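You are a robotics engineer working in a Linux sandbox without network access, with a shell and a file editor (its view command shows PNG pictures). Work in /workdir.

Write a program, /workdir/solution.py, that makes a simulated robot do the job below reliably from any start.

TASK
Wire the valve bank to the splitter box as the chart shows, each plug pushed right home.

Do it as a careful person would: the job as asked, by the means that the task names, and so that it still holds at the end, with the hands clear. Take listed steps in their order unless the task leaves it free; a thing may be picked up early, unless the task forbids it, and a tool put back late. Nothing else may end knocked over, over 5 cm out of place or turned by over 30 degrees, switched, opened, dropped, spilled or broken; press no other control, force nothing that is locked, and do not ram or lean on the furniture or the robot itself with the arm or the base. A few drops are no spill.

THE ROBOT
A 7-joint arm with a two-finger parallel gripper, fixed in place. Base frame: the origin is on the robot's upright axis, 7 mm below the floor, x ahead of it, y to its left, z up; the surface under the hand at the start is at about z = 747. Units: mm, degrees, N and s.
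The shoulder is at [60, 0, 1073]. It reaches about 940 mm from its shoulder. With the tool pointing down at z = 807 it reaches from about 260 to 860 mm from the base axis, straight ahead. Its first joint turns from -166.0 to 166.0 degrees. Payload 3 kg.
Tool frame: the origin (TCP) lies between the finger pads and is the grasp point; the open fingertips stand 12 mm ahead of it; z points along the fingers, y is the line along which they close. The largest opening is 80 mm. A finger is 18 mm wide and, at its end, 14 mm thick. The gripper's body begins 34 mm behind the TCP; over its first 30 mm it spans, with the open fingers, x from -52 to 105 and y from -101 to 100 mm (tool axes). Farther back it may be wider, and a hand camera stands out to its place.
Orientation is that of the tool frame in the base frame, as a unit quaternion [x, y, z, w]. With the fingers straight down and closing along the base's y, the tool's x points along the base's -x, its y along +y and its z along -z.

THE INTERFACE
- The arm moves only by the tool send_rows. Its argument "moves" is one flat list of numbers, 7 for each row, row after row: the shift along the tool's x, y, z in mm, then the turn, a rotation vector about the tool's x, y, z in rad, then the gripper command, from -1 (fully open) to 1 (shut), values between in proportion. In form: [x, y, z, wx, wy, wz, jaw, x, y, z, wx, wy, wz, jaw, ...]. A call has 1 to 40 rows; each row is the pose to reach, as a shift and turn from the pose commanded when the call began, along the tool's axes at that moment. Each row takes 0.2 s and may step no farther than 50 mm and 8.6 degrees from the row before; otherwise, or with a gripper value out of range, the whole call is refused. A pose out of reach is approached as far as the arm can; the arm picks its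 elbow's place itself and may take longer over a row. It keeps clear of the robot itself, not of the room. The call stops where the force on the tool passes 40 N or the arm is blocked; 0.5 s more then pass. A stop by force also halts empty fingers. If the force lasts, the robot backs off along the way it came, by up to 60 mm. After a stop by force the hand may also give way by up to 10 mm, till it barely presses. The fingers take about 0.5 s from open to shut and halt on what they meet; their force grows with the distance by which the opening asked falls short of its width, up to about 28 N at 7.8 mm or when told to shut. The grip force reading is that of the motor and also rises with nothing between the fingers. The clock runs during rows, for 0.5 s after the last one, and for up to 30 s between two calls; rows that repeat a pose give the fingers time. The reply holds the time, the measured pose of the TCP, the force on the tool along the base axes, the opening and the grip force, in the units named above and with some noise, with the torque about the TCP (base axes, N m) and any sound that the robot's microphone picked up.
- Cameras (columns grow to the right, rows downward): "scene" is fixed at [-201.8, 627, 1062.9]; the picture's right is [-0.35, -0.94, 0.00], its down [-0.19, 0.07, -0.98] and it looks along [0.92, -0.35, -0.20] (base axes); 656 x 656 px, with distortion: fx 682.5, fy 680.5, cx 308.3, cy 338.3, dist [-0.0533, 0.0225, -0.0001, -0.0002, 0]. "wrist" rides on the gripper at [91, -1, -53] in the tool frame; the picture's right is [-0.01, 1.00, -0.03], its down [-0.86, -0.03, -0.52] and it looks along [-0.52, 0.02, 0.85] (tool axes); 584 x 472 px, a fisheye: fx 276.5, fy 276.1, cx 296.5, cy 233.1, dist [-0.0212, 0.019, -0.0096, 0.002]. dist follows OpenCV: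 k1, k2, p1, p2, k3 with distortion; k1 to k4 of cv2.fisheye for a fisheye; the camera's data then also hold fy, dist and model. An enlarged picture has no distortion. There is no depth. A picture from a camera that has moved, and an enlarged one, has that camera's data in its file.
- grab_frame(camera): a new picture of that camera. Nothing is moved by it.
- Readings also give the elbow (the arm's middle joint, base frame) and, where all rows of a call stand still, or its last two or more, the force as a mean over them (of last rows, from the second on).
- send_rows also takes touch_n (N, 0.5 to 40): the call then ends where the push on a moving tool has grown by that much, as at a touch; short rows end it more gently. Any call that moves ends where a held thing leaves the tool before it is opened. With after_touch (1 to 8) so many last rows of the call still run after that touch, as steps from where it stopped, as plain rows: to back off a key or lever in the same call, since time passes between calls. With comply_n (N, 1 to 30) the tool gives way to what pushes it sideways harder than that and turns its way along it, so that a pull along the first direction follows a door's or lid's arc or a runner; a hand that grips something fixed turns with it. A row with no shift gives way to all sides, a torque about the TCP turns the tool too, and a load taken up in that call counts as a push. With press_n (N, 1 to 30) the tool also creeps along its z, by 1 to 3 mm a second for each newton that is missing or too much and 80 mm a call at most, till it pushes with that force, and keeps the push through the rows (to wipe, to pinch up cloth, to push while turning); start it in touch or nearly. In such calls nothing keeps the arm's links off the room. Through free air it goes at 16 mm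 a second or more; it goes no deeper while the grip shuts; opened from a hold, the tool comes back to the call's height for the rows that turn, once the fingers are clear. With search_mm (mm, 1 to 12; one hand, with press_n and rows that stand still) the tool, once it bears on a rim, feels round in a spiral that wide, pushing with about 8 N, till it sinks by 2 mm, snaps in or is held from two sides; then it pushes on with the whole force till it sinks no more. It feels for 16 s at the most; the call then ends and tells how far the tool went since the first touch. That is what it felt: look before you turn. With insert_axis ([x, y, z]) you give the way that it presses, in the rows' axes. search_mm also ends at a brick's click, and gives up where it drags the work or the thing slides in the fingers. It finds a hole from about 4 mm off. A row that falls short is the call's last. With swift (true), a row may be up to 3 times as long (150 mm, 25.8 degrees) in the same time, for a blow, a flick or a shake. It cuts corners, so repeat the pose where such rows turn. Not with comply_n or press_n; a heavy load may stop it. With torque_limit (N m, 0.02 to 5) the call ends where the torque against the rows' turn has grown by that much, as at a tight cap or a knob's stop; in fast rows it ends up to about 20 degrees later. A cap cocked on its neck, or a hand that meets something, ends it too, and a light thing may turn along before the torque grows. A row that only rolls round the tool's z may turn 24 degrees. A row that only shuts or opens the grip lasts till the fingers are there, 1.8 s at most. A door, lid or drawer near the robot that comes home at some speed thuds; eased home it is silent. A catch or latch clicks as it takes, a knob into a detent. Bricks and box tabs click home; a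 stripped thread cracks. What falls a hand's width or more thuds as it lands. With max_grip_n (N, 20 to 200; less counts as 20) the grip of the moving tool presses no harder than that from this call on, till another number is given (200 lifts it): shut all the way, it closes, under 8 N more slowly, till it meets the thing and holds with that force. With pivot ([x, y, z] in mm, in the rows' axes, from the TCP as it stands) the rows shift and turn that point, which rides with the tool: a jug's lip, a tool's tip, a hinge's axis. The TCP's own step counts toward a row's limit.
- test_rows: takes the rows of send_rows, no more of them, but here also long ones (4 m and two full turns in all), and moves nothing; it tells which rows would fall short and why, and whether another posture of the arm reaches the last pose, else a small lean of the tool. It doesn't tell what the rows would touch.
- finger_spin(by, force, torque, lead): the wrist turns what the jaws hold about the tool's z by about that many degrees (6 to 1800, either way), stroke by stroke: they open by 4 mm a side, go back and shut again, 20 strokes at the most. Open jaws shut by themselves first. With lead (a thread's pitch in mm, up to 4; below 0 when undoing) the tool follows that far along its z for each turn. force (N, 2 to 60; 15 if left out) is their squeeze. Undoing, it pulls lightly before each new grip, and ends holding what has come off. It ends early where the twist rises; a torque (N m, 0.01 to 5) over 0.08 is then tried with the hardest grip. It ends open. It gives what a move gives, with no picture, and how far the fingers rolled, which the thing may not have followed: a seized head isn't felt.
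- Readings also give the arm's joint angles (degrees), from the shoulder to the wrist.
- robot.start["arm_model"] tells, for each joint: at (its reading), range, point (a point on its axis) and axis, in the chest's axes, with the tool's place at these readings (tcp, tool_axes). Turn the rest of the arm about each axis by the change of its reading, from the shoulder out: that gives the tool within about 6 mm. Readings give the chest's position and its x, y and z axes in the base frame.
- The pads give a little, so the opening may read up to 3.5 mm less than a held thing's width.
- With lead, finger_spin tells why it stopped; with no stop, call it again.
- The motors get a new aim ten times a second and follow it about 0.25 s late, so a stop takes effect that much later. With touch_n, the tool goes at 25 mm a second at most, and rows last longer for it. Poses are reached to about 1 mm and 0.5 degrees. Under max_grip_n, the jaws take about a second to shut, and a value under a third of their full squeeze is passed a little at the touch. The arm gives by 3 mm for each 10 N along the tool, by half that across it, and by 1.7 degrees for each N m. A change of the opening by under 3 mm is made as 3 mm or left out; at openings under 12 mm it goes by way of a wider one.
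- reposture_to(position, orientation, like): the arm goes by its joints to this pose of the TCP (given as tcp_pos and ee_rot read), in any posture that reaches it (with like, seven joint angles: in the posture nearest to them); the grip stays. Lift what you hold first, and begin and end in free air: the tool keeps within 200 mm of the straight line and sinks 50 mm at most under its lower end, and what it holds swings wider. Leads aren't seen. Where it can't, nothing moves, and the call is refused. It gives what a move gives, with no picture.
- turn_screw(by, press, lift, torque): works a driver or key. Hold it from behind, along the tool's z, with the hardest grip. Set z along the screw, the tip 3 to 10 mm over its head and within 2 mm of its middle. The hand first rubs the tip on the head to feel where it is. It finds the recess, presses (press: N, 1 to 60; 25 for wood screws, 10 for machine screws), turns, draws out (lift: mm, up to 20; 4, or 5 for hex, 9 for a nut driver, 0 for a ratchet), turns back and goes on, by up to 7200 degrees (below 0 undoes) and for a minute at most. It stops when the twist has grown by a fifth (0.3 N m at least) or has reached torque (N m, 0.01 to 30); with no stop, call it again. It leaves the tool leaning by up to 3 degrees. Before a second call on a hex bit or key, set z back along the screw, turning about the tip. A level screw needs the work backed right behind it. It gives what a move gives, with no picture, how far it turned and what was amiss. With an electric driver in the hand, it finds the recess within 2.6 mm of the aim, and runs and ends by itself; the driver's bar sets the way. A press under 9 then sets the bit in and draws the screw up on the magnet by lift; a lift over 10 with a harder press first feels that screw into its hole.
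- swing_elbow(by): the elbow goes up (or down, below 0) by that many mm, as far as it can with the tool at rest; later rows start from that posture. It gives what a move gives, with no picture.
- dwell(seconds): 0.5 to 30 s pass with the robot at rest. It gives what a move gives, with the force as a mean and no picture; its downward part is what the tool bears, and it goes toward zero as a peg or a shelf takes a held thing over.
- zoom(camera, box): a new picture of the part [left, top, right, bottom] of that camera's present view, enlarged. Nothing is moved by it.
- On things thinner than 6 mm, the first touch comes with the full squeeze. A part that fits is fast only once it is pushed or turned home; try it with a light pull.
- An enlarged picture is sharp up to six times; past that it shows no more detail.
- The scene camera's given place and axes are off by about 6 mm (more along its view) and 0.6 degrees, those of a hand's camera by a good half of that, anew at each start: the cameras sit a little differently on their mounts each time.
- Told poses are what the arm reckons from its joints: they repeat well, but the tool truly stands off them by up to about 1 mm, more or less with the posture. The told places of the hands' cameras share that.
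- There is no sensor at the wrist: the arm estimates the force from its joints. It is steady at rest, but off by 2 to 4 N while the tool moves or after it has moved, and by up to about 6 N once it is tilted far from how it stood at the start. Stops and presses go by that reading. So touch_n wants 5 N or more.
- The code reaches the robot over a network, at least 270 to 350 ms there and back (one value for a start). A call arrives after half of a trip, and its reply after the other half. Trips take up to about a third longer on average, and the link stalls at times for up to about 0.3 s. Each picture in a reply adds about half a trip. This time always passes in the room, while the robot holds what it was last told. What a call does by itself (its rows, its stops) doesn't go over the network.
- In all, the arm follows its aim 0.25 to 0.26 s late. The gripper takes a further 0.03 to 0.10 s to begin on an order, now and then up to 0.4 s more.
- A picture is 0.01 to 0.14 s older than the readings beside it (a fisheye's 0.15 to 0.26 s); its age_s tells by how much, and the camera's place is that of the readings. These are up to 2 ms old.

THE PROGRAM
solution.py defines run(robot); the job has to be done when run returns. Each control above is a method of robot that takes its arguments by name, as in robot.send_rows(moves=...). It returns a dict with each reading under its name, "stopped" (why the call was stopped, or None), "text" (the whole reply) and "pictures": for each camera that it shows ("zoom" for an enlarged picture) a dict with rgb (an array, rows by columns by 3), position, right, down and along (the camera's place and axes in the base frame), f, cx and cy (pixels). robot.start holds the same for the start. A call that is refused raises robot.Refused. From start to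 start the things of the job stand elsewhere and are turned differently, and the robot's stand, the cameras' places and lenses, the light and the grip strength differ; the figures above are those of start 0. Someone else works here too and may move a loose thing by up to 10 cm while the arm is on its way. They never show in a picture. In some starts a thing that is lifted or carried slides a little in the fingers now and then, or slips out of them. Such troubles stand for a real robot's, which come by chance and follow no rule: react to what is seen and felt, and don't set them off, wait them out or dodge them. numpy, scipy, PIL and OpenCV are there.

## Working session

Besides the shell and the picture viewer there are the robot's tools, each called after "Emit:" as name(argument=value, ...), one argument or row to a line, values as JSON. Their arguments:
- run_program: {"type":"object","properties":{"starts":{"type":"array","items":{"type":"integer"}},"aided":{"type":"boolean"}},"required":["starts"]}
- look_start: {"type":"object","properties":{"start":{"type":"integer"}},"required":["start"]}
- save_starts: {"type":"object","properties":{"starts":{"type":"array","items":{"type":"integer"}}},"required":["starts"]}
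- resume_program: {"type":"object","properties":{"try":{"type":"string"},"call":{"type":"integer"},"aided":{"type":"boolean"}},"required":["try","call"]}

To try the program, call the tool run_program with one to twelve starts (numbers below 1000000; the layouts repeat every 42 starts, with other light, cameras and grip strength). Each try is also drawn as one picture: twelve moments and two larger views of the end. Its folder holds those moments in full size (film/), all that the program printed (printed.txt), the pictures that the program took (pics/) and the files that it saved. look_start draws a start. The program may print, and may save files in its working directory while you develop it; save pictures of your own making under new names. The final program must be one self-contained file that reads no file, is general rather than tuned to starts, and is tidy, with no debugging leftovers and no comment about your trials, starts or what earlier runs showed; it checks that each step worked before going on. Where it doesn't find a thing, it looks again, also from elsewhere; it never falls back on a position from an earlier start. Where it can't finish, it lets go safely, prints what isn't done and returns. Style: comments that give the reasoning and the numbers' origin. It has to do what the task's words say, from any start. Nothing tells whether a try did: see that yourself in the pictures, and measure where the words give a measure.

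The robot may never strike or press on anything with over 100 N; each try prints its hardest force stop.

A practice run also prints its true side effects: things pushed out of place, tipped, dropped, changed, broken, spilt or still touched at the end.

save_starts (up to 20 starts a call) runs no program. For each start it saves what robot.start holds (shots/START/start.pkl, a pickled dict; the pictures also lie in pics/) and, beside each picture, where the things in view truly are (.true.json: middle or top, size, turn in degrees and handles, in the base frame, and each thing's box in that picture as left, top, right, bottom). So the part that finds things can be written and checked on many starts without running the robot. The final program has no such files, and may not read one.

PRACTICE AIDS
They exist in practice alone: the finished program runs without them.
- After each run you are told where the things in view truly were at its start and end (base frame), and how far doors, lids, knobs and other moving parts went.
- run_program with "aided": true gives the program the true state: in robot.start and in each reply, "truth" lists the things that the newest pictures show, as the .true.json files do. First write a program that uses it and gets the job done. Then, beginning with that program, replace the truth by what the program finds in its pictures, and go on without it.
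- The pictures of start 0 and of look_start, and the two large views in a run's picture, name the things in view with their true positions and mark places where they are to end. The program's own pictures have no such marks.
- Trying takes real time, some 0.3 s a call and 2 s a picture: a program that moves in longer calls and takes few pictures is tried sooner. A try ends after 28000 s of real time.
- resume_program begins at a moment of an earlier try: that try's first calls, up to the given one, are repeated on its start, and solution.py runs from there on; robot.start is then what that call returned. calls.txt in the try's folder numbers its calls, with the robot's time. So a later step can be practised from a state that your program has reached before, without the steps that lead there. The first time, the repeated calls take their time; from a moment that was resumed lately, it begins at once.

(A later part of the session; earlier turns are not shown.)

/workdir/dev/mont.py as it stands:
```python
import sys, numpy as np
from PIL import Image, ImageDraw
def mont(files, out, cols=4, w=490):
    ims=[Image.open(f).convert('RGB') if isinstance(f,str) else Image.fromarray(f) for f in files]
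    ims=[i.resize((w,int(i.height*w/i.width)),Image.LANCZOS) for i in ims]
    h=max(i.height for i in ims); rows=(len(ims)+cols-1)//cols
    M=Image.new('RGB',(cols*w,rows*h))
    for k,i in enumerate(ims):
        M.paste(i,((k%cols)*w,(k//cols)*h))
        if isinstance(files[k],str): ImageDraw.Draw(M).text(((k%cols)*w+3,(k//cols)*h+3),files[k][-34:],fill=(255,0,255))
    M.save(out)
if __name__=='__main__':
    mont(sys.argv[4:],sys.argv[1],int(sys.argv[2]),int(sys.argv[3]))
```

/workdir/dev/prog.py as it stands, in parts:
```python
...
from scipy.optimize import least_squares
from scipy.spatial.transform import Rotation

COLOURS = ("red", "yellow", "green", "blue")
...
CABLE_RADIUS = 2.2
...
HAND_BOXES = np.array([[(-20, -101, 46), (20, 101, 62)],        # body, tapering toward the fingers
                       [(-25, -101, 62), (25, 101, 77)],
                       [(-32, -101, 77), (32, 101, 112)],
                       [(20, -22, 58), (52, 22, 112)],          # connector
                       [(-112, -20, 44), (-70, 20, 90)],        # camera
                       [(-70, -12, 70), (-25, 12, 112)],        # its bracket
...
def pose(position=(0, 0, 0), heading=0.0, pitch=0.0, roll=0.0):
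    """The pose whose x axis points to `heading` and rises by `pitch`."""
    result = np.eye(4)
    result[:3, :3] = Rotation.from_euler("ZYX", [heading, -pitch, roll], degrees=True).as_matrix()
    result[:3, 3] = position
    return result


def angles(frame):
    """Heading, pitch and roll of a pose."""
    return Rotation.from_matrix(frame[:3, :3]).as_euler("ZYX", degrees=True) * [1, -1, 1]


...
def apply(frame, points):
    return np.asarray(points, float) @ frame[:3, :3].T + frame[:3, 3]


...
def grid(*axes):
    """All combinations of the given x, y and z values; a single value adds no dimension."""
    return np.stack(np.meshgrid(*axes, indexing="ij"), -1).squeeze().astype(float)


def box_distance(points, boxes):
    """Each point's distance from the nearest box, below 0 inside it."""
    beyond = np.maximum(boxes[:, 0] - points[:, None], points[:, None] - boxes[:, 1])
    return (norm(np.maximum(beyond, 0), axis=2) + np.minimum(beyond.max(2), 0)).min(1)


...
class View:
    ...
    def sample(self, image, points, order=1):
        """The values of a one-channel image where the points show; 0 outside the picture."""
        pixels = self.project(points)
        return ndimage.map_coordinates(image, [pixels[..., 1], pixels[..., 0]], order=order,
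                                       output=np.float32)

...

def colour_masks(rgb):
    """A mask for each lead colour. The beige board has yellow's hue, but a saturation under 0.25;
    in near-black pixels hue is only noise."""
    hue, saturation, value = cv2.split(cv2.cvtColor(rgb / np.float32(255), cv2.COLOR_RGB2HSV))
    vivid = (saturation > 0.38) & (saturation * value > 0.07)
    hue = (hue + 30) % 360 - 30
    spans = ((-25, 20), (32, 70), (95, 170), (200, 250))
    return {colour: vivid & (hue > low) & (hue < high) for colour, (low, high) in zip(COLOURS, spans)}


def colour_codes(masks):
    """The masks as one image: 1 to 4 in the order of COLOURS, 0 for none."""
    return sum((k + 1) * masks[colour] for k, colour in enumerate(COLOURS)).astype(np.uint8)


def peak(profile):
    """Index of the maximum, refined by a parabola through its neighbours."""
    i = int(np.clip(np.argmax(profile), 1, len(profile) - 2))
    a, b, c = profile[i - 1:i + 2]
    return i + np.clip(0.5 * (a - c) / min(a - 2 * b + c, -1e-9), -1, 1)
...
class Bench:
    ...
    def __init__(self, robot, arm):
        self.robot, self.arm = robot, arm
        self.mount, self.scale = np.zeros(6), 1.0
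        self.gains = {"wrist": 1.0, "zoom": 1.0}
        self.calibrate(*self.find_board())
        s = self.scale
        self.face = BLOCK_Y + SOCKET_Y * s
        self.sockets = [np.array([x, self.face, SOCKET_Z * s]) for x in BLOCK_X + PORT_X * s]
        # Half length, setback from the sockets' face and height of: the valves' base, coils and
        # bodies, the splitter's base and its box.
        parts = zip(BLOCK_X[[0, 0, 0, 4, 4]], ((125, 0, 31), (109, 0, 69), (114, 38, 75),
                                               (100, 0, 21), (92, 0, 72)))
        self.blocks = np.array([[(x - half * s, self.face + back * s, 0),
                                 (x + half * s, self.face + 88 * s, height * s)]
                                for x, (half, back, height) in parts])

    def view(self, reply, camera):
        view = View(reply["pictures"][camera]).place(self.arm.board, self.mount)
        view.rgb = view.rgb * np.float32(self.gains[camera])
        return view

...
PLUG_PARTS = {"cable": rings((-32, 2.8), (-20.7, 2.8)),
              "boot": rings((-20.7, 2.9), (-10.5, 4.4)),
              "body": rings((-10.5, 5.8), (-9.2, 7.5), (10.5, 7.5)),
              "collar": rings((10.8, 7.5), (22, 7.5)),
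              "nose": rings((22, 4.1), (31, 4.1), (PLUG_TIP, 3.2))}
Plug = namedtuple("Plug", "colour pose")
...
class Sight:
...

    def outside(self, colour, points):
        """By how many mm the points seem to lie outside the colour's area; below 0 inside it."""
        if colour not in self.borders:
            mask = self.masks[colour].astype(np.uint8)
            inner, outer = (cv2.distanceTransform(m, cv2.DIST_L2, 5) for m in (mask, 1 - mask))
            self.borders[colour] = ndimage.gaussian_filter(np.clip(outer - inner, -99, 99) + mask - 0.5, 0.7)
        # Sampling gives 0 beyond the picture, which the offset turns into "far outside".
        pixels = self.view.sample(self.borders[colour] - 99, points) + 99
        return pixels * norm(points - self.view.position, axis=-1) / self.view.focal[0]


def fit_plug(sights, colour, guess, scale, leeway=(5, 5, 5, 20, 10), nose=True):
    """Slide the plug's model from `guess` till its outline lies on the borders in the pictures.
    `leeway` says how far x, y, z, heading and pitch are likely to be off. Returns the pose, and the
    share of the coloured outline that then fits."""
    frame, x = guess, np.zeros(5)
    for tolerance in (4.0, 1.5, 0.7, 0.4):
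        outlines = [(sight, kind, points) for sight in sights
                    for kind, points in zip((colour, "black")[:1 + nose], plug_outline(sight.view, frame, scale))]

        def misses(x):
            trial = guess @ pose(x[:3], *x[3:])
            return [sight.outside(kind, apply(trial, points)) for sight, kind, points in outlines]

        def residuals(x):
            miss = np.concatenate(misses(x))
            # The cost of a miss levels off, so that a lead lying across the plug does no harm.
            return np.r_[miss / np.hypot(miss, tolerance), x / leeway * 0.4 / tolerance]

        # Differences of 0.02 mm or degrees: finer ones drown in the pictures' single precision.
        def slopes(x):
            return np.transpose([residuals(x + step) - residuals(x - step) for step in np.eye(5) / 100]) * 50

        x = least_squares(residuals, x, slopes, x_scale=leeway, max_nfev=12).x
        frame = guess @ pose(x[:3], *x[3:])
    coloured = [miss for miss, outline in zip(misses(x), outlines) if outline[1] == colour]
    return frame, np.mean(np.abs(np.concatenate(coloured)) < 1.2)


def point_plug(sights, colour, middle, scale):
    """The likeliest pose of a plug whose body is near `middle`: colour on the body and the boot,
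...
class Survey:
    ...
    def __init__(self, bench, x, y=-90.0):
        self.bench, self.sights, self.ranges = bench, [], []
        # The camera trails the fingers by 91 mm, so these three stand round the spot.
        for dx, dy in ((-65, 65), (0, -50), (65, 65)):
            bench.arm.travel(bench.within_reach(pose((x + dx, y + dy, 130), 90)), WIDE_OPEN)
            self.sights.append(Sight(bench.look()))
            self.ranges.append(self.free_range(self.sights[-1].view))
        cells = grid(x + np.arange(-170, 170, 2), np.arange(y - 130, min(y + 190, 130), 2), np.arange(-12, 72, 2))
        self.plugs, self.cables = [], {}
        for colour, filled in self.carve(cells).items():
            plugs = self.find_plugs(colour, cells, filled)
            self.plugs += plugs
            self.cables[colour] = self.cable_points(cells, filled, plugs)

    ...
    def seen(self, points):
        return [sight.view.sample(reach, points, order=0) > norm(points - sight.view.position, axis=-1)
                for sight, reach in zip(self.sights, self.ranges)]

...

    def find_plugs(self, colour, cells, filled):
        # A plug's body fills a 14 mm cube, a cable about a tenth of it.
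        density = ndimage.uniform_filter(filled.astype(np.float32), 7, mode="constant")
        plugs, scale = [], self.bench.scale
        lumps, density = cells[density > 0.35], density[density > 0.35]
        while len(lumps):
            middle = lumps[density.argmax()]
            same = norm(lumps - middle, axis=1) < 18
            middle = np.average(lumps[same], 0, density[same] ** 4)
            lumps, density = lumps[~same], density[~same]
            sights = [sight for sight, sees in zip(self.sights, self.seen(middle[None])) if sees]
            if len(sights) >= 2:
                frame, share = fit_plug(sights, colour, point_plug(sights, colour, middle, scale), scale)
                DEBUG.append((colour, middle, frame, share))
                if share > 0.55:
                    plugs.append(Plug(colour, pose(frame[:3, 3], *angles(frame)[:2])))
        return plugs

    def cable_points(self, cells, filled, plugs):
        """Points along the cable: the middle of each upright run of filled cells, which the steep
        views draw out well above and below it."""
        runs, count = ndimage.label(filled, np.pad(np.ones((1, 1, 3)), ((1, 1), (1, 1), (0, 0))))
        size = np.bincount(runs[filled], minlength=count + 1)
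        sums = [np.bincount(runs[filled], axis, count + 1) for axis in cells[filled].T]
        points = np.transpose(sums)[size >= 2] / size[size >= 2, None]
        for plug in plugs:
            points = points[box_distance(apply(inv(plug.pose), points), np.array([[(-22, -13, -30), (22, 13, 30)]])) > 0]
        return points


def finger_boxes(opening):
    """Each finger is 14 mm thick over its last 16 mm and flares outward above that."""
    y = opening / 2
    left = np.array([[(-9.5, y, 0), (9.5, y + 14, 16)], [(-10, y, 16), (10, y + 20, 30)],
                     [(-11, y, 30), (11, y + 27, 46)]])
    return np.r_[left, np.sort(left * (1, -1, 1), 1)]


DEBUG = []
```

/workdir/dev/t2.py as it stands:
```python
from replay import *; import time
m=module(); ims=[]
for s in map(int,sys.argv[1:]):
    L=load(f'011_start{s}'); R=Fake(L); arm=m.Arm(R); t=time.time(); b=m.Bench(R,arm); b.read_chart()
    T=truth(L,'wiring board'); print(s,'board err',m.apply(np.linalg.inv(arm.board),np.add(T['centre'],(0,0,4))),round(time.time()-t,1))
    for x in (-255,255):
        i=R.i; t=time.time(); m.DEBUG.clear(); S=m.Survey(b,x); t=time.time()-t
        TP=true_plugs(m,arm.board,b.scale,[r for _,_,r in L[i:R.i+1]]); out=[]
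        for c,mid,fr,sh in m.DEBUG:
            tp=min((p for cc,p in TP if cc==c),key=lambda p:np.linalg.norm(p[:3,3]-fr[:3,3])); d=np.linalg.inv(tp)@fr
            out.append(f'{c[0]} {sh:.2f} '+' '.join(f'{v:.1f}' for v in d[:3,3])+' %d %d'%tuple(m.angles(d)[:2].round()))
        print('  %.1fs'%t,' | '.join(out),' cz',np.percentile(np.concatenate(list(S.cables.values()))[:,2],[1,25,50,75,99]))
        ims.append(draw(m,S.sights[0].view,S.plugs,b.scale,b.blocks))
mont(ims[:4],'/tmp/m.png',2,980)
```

View /tmp/m.png

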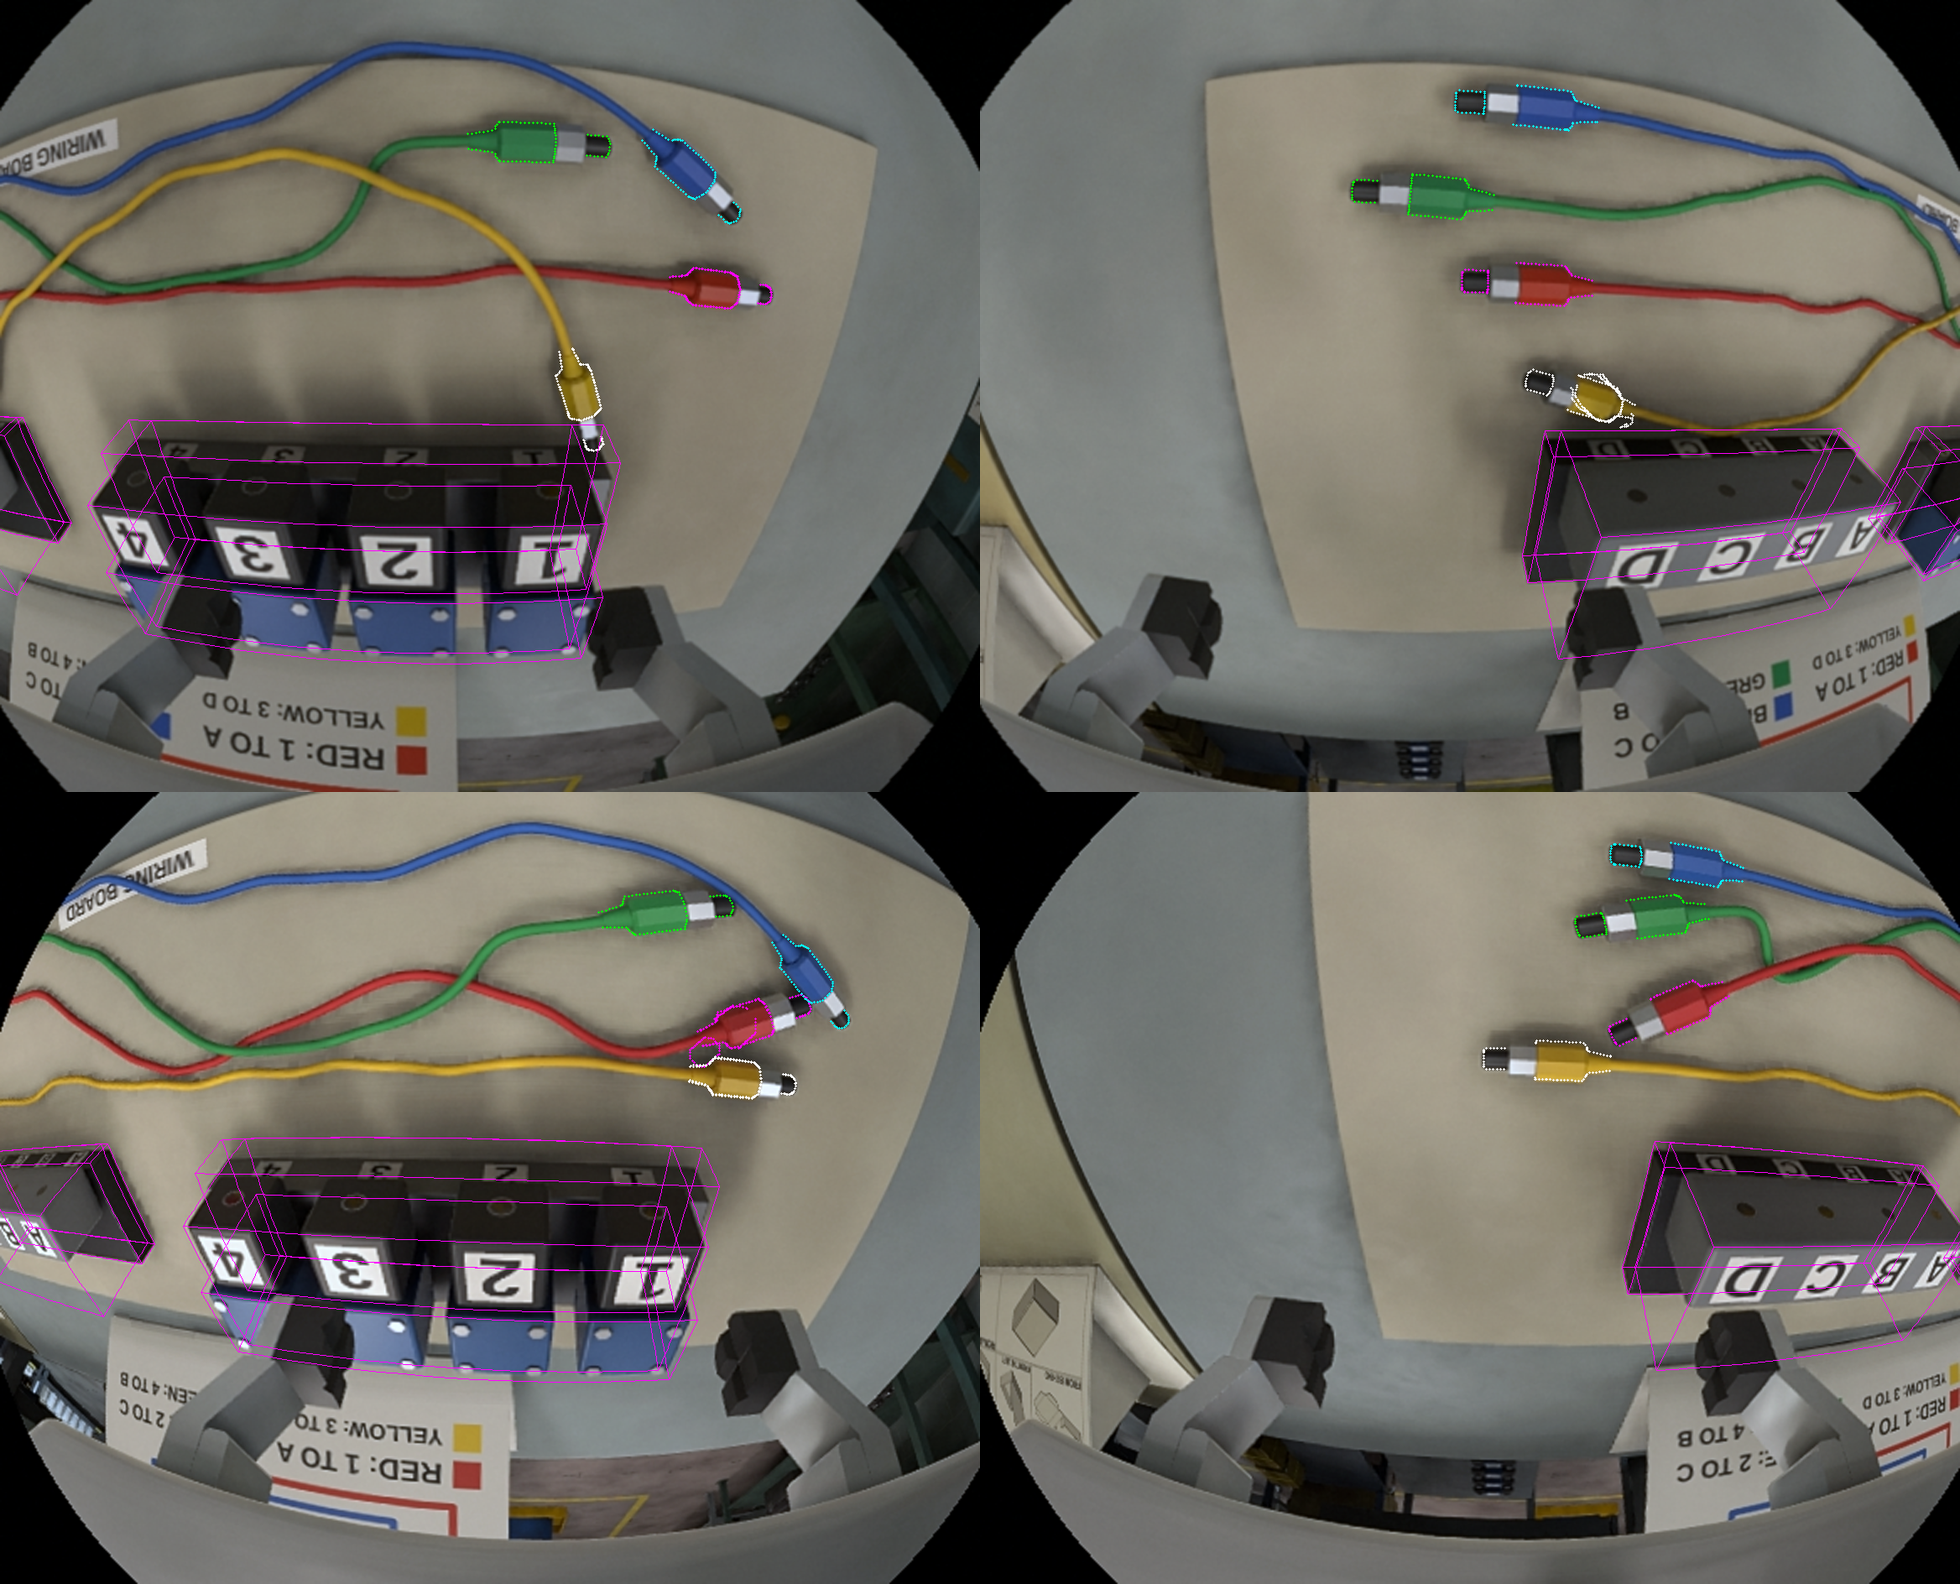

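```bash
cd /workdir/dev; cat > ed.py <<'EOF'
import glob
def sub(old,new,count=1):
    hits=[p for p in glob.glob('/workdir/dev/src/*.py') if old in open(p).read()]
    assert len(hits)==1 and open(hits[0]).read().count(old)==count,(hits,old)
    s=open(hits[0]).read(); open(hits[0],'w').write(s.replace(old,new))
def between(start,end,new):
    hits=[p for p in glob.glob('/workdir/dev/src/*.py') if start in open(p).read()]
    assert len(hits)==1,(hits,start)
    s=open(hits[0]).read(); i=s.index(start); j=s.index(end,i+len(start)) if end else len(s)
    open(hits[0],'w').write(s[:i]+new+s[j:])
EOF
python3 - <<'EOF'
from ed import *
between('def colour_masks','def colour_codes','''def colour_masks(rgb):
    """A mask for each lead colour."""
    hue, saturation, value = cv2.split(cv2.cvtColor(rgb / np.float32(255), cv2.COLOR_RGB2HSV))
    hue = (hue + 30) % 360 - 30
    # The beige board has yellow's hue, but a saturation under 0.25; near black, hue is only noise.
    vivid = (saturation > 0.38) & (saturation * value > 0.08)
    spans = ((-25, 22), (30, 70), (90, 170), (200, 255))
    # Mixes of R, G and B that are about 0 on board and table. Blur spreads them evenly, so the true
    # border lies where they have fallen to half.
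    mixes = np.float32([(1, -1.07, 0), (0, 1, -1.15), (-1, 1, 0), (-0.9, 0, 1)])
    masks = {}
    for colour, (low, high), mix in zip(COLOURS, spans, mixes):
        strength = rgb @ mix * ((hue > low) & (hue < high))
        strongest = ndimage.maximum_filter(strength * vivid, 5)
        masks[colour] = (strongest > 15) & (strength > 0.45 * strongest)
    return masks


''')
between('    def find_plugs','    def cable_points','''    def find_plugs(self, colour, cells, filled):
        # A plug's body fills a 14 mm cube, a cable less than a third of it.
        density = ndimage.uniform_filter(filled.astype(np.float32), 7, mode="constant")
        plugs, scale = [], self.bench.scale
        lumps, density = cells[density > 0.42], density[density > 0.42]
        while len(lumps):
            same = norm(lumps - lumps[density.argmax()], axis=1) < 18
            middle = np.average(lumps[same], 0, density[same] ** 6)
            sights = [sight for sight, sees in zip(self.sights, self.seen(middle[None])) if sees]
            if len(sights) >= 2:
                frame, share = fit_plug(sights, colour, point_plug(sights, colour, middle, scale), scale)
                DEBUG.append((colour, density.max(), frame, share))
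                if share > 0.55 and all(norm((frame - plug.pose)[:3, 3]) > 12 for plug in plugs):
                    plugs.append(Plug(colour, pose(frame[:3, 3], *angles(frame)[:2])))
                    same |= norm((lumps - frame[:3, 3]) * (1, 1, 0.5), axis=1) < 22
            lumps, density = lumps[~same], density[~same]
        return plugs

''')
sub('((125, 0, 31), (109, 0, 69), (114, 38, 75),\n                                               (100, 0, 21), (92, 0, 72))','((125, 9, 0, 31), (109, 0, 30, 69), (114, 36, 30, 75),\n                                               (100, 0, 0, 21), (92, 0, 20, 72))')
sub('self.face + back * s, 0),','self.face + back * s, foot * s),')
sub('height * s)]\n                                for x, (half, back, height) in parts])','top * s)]\n                                for x, (half, back, foot, top) in parts])')
sub("# Half length, setback from the sockets' face and height of: the valves' base, coils and","# Half length, setback from the sockets' face, foot and top of: the valves' base, coils and")
EOF
cat src/*.py > prog.py
sed -i 's/{c\[0\]} {sh:.2f} /{c[0]} {mid:.2f} {sh:.2f} /; s/ims.append(draw(m,S.sights\[0\].view,S.plugs,b.scale,b.blocks))/ims.append(plan(m,S,x))/; s/ims\[:4\],.\/tmp\/m.png.,2,980/ims[:12],"\/tmp\/m.png",4,480/' t2.py
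cat >> replay.py <<'EOF'
def plan(m,S,x,grips=()):
    im=np.full((560,680,3),255,np.uint8); f=lambda P:np.c_[(P[:,0]-x+170)*2,(50-P[:,1])*2].round().astype(np.int32)
    for b in S.bench.blocks: q=f(b); cv2.rectangle(im,tuple(q[0].tolist()),tuple(q[1].tolist()),(0,0,0),1)
    P=np.concatenate(list(S.cables.values())); P=P[np.argsort(P[:,2])]
    C=cv2.applyColorMap(np.clip((P[:,2]+10)*6,0,255).astype(np.uint8)[:,None],cv2.COLORMAP_JET)[:,0,::-1]
    for q,c in zip(f(P),C): cv2.circle(im,tuple(q.tolist()),2,c.tolist(),-1)
    for c,fr in S.plugs:
        for n,p in m.PLUG_PARTS.items(): cv2.polylines(im,[cv2.convexHull(f(m.apply(fr,p*S.bench.scale)))],True,dict(red=(255,0,0),green=(0,160,0),blue=(0,0,255),yellow=(220,180,0))[c],2)
    for g in grips:
        for b in np.r_[m.HAND_BOXES[[0,3,4]],m.finger_boxes(g.opening)[[0,3]]]: cv2.polylines(im,[cv2.convexHull(f(m.apply(g.hand,m.grid(*b.T).reshape(-1,3))))],True,(120,120,120),1)
    return im
EOF
python3 t2.py 12 24 4 5 13 17 18 25
```

```text
12 board err [-0.35 -0.58 -0.72] 1.5
  1.8s r 0.95 1.00 -0.7 -0.9 0.2 -1 -2 | y 0.90 0.98 0.6 0.1 -0.6 -1 -1 | g 0.93 0.98 -0.5 -0.2 -0.4 0 0 | b 0.87 0.93 0.5 -0.8 0.1 0 -4  cz [-11.   1.   4.   7.  69.]
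  1.7s r 0.92 0.99 -0.4 0.4 -0.2 0 -2 | y 0.92 0.98 -0.2 0.5 0.4 0 0 | g 0.93 0.99 -0.5 0.6 -0.7 0 -2 | b 0.95 0.98 -0.3 0.7 0.0 0 -3  cz [-10.   2.   4.   9.  67.]
24 board err [-0.06  0.14 -0.53] 1.5
  1.8s r 0.92 0.99 -0.7 0.6 0.7 1 2 | y 0.92 1.00 -1.7 -0.4 -0.6 2 1 | g 0.90 0.97 -0.7 -0.1 -0.5 0 0 | b 0.88 0.99 -0.9 -0.1 0.2 0 -2  cz [-11.   1.   4.   9.  69.]
  1.7s r 0.91 1.00 -0.4 -0.1 -0.1 -1 0 | y 0.92 1.00 -1.0 -0.6 -0.3 0 0 | g 0.88 0.99 -0.9 -0.5 0.3 0 1 | b 0.93 0.98 -0.8 0.3 -0.2 0 1  cz [-9.4  1.   4.   6.  59.4]
4 board err [0.28 0.75 0.15] 1.5
  1.9s r 0.93 0.98 -0.1 0.8 -0.8 1 0 | y 0.96 0.98 -0.5 0.9 -0.3 2 2 | g 0.95 0.95 -0.9 0.6 -1.1 0 -1 | b 0.92 0.98 -0.7 0.5 -1.0 -1 0  cz [-11.     2.     4.     8.    56.47]
  1.8s r 0.97 1.00 -0.7 -1.1 -1.1 0 -1 | y 0.95 1.00 -1.6 -0.3 -1.3 1 -2 | g 0.96 1.00 -1.5 -0.6 -1.2 0 -2 | b 0.98 1.00 -0.6 -0.7 -1.3 0 -3  cz [-11.   1.   4.   8.  53.]
5 board err [-0.69  0.51  0.39] 1.5
  1.8s r 0.89 0.98 -1.6 -0.2 -1.1 0 0 | y 0.94 0.99 -1.3 -0.2 -1.1 1 0 | g 0.90 0.99 -0.9 0.3 -1.6 0 0 | b 0.94 0.98 -0.6 -0.6 -1.2 0 -2  cz [-11.   0.   3.   7.  69.]
  1.9s r 0.95 0.95 -0.7 0.2 -1.3 1 -2 | y 0.87 0.98 -0.3 -0.1 -0.8 2 -3 | g 0.88 1.00 0.3 -0.3 -1.7 -1 0 | b 0.95 0.99 -0.2 0.0 -1.0 0 -3  cz [-11.   0.   3.   9.  66.]
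13 board err [ 0.26  0.78 -0.46] 1.5
  1.8s r 0.95 1.00 -0.6 -0.5 0.5 0 -1 | y 0.92 0.99 -0.9 -0.3 0.5 0 0 | g 0.96 1.00 -0.5 0.1 0.4 1 0 | b 0.98 0.99 -0.2 -0.4 0.6 0 0  cz [-11.   2.   5.  10.  69.]
  1.8s r 0.91 0.82 -0.6 -0.0 -0.1 1 -1 | y 0.96 1.00 -0.4 -0.4 0.8 0 -1 | g 0.90 0.98 -0.5 -0.1 -0.9 0 0 | b 0.97 1.00 -0.6 -0.0 0.5 0 -1  cz [-11.     2.     5.     9.    47.12]
17 board err [ 1.68  0.73 -0.45] 1.4
  1.7s r 0.97 1.00 1.0 0.7 -0.6 0 2 | y 0.85 0.81 0.7 0.9 -1.0 0 0 | g 0.96 0.99 0.9 0.9 -1.2 -1 -2 | b 0.93 0.99 -0.3 1.7 -0.6 1 -4  cz [-8.36  1.    3.    6.   69.  ]
  1.7s r 0.97 0.99 -2.5 0.8 -0.4 -1 -1 | y 0.97 0.99 -3.0 0.1 -0.5 1 -1 | g 0.97 1.00 -2.1 0.3 -0.6 0 -2 | b 0.98 0.98 -2.3 0.3 -0.1 0 -1  cz [-9.  2.  4.  9. 67.]
18 board err [-1.09  0.04 -1.01] 1.4
  1.7s r 0.95 1.00 -2.0 -0.4 -0.6 0 -2 | y 0.94 0.99 -2.0 -0.1 -0.5 0 -1 | g 0.90 0.99 -1.0 -0.4 -0.7 0 -1 | b 0.98 1.00 -1.2 -0.5 -0.2 0 -2  cz [-8.   2.   4.  11.5 69. ]
  1.7s r 0.94 0.99 0.6 0.1 -0.8 0 0 | y 0.93 0.98 -0.4 0.6 -0.9 -2 0 | g 0.97 1.00 0.6 0.0 -0.7 0 0 | b 0.97 0.99 0.1 -0.2 -0.3 0 -1  cz [-10.   0.   3.   5.  55.]
25 board err [ 0.79 -0.08 -0.3 ] 1.4
  1.9s r 0.93 1.00 -0.4 0.3 -0.0 0 -4 | y 0.90 0.98 -0.8 0.2 0.9 1 -1 | g 0.90 0.99 0.0 0.4 0.2 1 -1 | b 0.93 0.99 0.2 -0.1 0.5 0 -3  cz [-8.47  2.    5.    9.   69.  ]
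  1.9s r 0.92 0.99 -1.1 0.2 -0.2 0 -1 | y 0.89 0.99 -1.2 1.2 0.6 -1 -1 | g 0.94 0.99 -1.0 0.2 -0.0 0 -2 | b 0.86 0.97 -1.2 0.2 -0.3 0 -1  cz [-10.56   1.     4.     7.    57.12]
```

View /tmp/m.png

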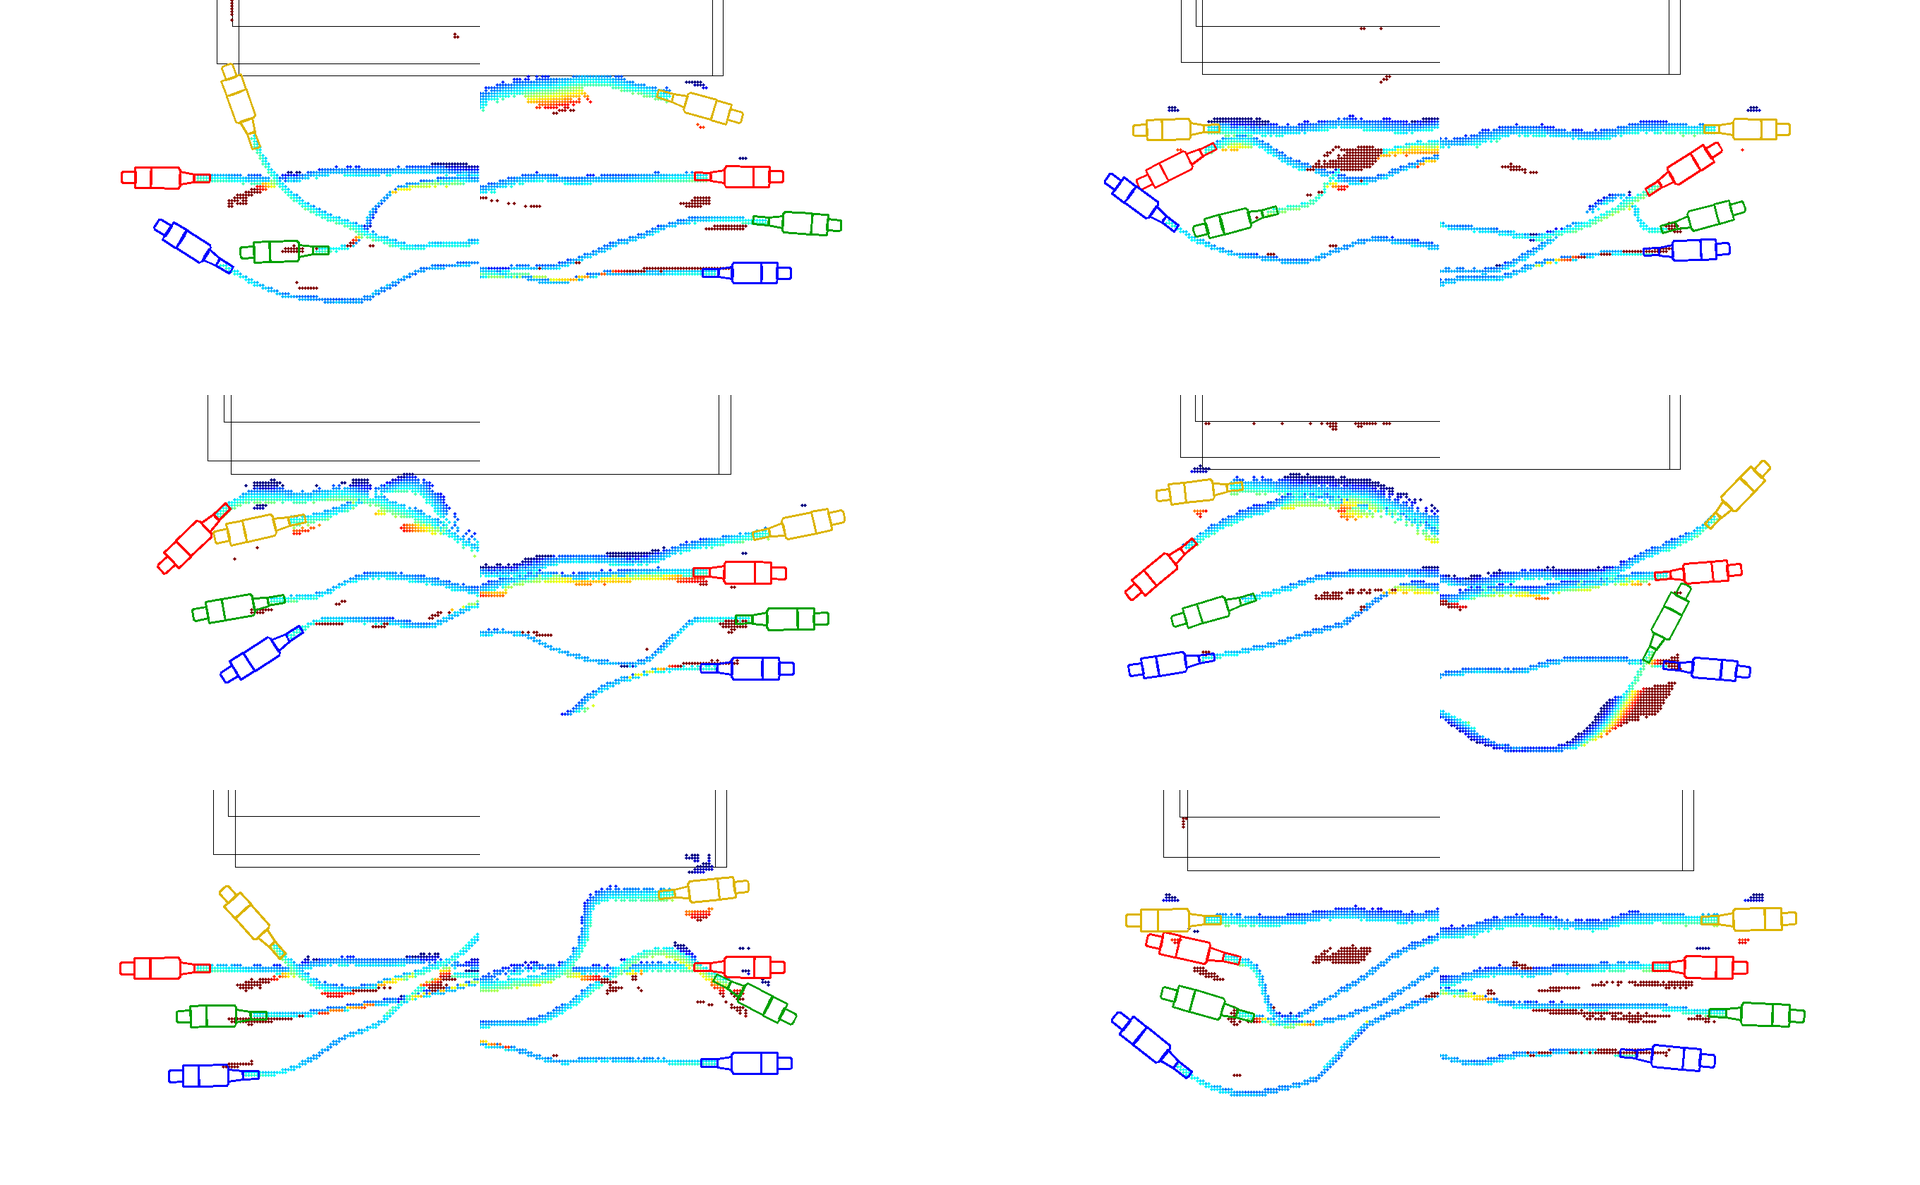

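```bash
cd /workdir/dev; python3 - <<'EOF'
from ed import *
between('    def cable_points','def finger_boxes','''    def cable_points(self, colour, plugs):
        """Points along the cable's core. Each pixel of its middle line is followed down to the
        height at which the other pictures show that line too, in doubt the lowest."""
        heights, points = np.arange(-8.0, 72), []
        for sight in self.sights:
            border = sight.border(colour)
            core = (border < -1) & (border < ndimage.minimum_filter(border, 3) + 0.25)
            rays, eye = sight.view.rays(np.argwhere(core)[::2, ::-1]), sight.view.position
            rays = rays[rays[:, 2] < -0.6, None]
            trials = eye + rays * (heights[:, None] - eye[2]) / rays[..., 2:]
            seen = np.array(self.seen(trials))
            outside = seen * np.array([other.outside(colour, trials) for other in self.sights])
            cost = np.maximum(outside, -1.5).sum(0) + 0.02 * np.abs(heights - CABLE_RADIUS)
            cost[(outside.max(0) > 0) | ~seen.all(0)] = np.inf
            points.append(trials[np.arange(len(trials)), cost.argmin(1)][np.isfinite(cost.min(1))])
        points = np.concatenate(points)
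        for plug in plugs:
            body = np.array([[(-21, -12, -25), (22, 12, 25)]])
            points = points[box_distance(apply(inv(plug.pose), points), body) > 0]
        # Chance matches stand alone.
        return points[KDTree(points).query_ball_point(points, 4.0, return_length=True) >= 6]


''')
sub('self.cable_points(cells, filled, plugs)','self.cable_points(colour, plugs)')
sub('from scipy.spatial.transform','from scipy.spatial import KDTree\nfrom scipy.spatial.transform')
between('    def outside(self','def fit_plug','''    def border(self, colour):
        """By how many pixels each pixel lies outside the colour's area; below 0 inside it."""
        if colour not in self.borders:
            mask = self.masks[colour].astype(np.uint8)
            inner, outer = (cv2.distanceTransform(m, cv2.DIST_L2, 5) for m in (mask, 1 - mask))
            self.borders[colour] = ndimage.gaussian_filter(np.clip(outer - inner, -99, 99) + mask - 0.5, 0.7)
        return self.borders[colour]

    def outside(self, colour, points):
        """The same for points in space, in mm."""
        # Sampling gives 0 beyond the picture, which the offset turns into "far outside".
        pixels = self.view.sample(self.border(colour) - 99, points) + 99
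        return pixels * norm(points - self.view.position, axis=-1) / self.view.focal[0]


''')
EOF
cat src/*.py > prog.py; python3 t2.py 12 24 4 5 13 17 | grep -o "cz.*"
```

```text
cz [0. 2. 3. 6. 8.]
cz [1. 2. 3. 4. 7.]
cz [ 1.  2.  3.  5. 10.]
cz [ 1.  2.  4.  6. 10.]
cz [1. 3. 4. 6. 8.]
cz [1. 2. 3. 5. 8.]
cz [-1.  1.  2.  3.  6.]
cz [0. 2. 2. 3. 9.]
cz [1. 3. 4. 6. 8.]
cz [ 1.  3.  4.  7. 12.]
cz [0. 2. 2. 3. 7.]
cz [0. 2. 3. 4. 8.]
```

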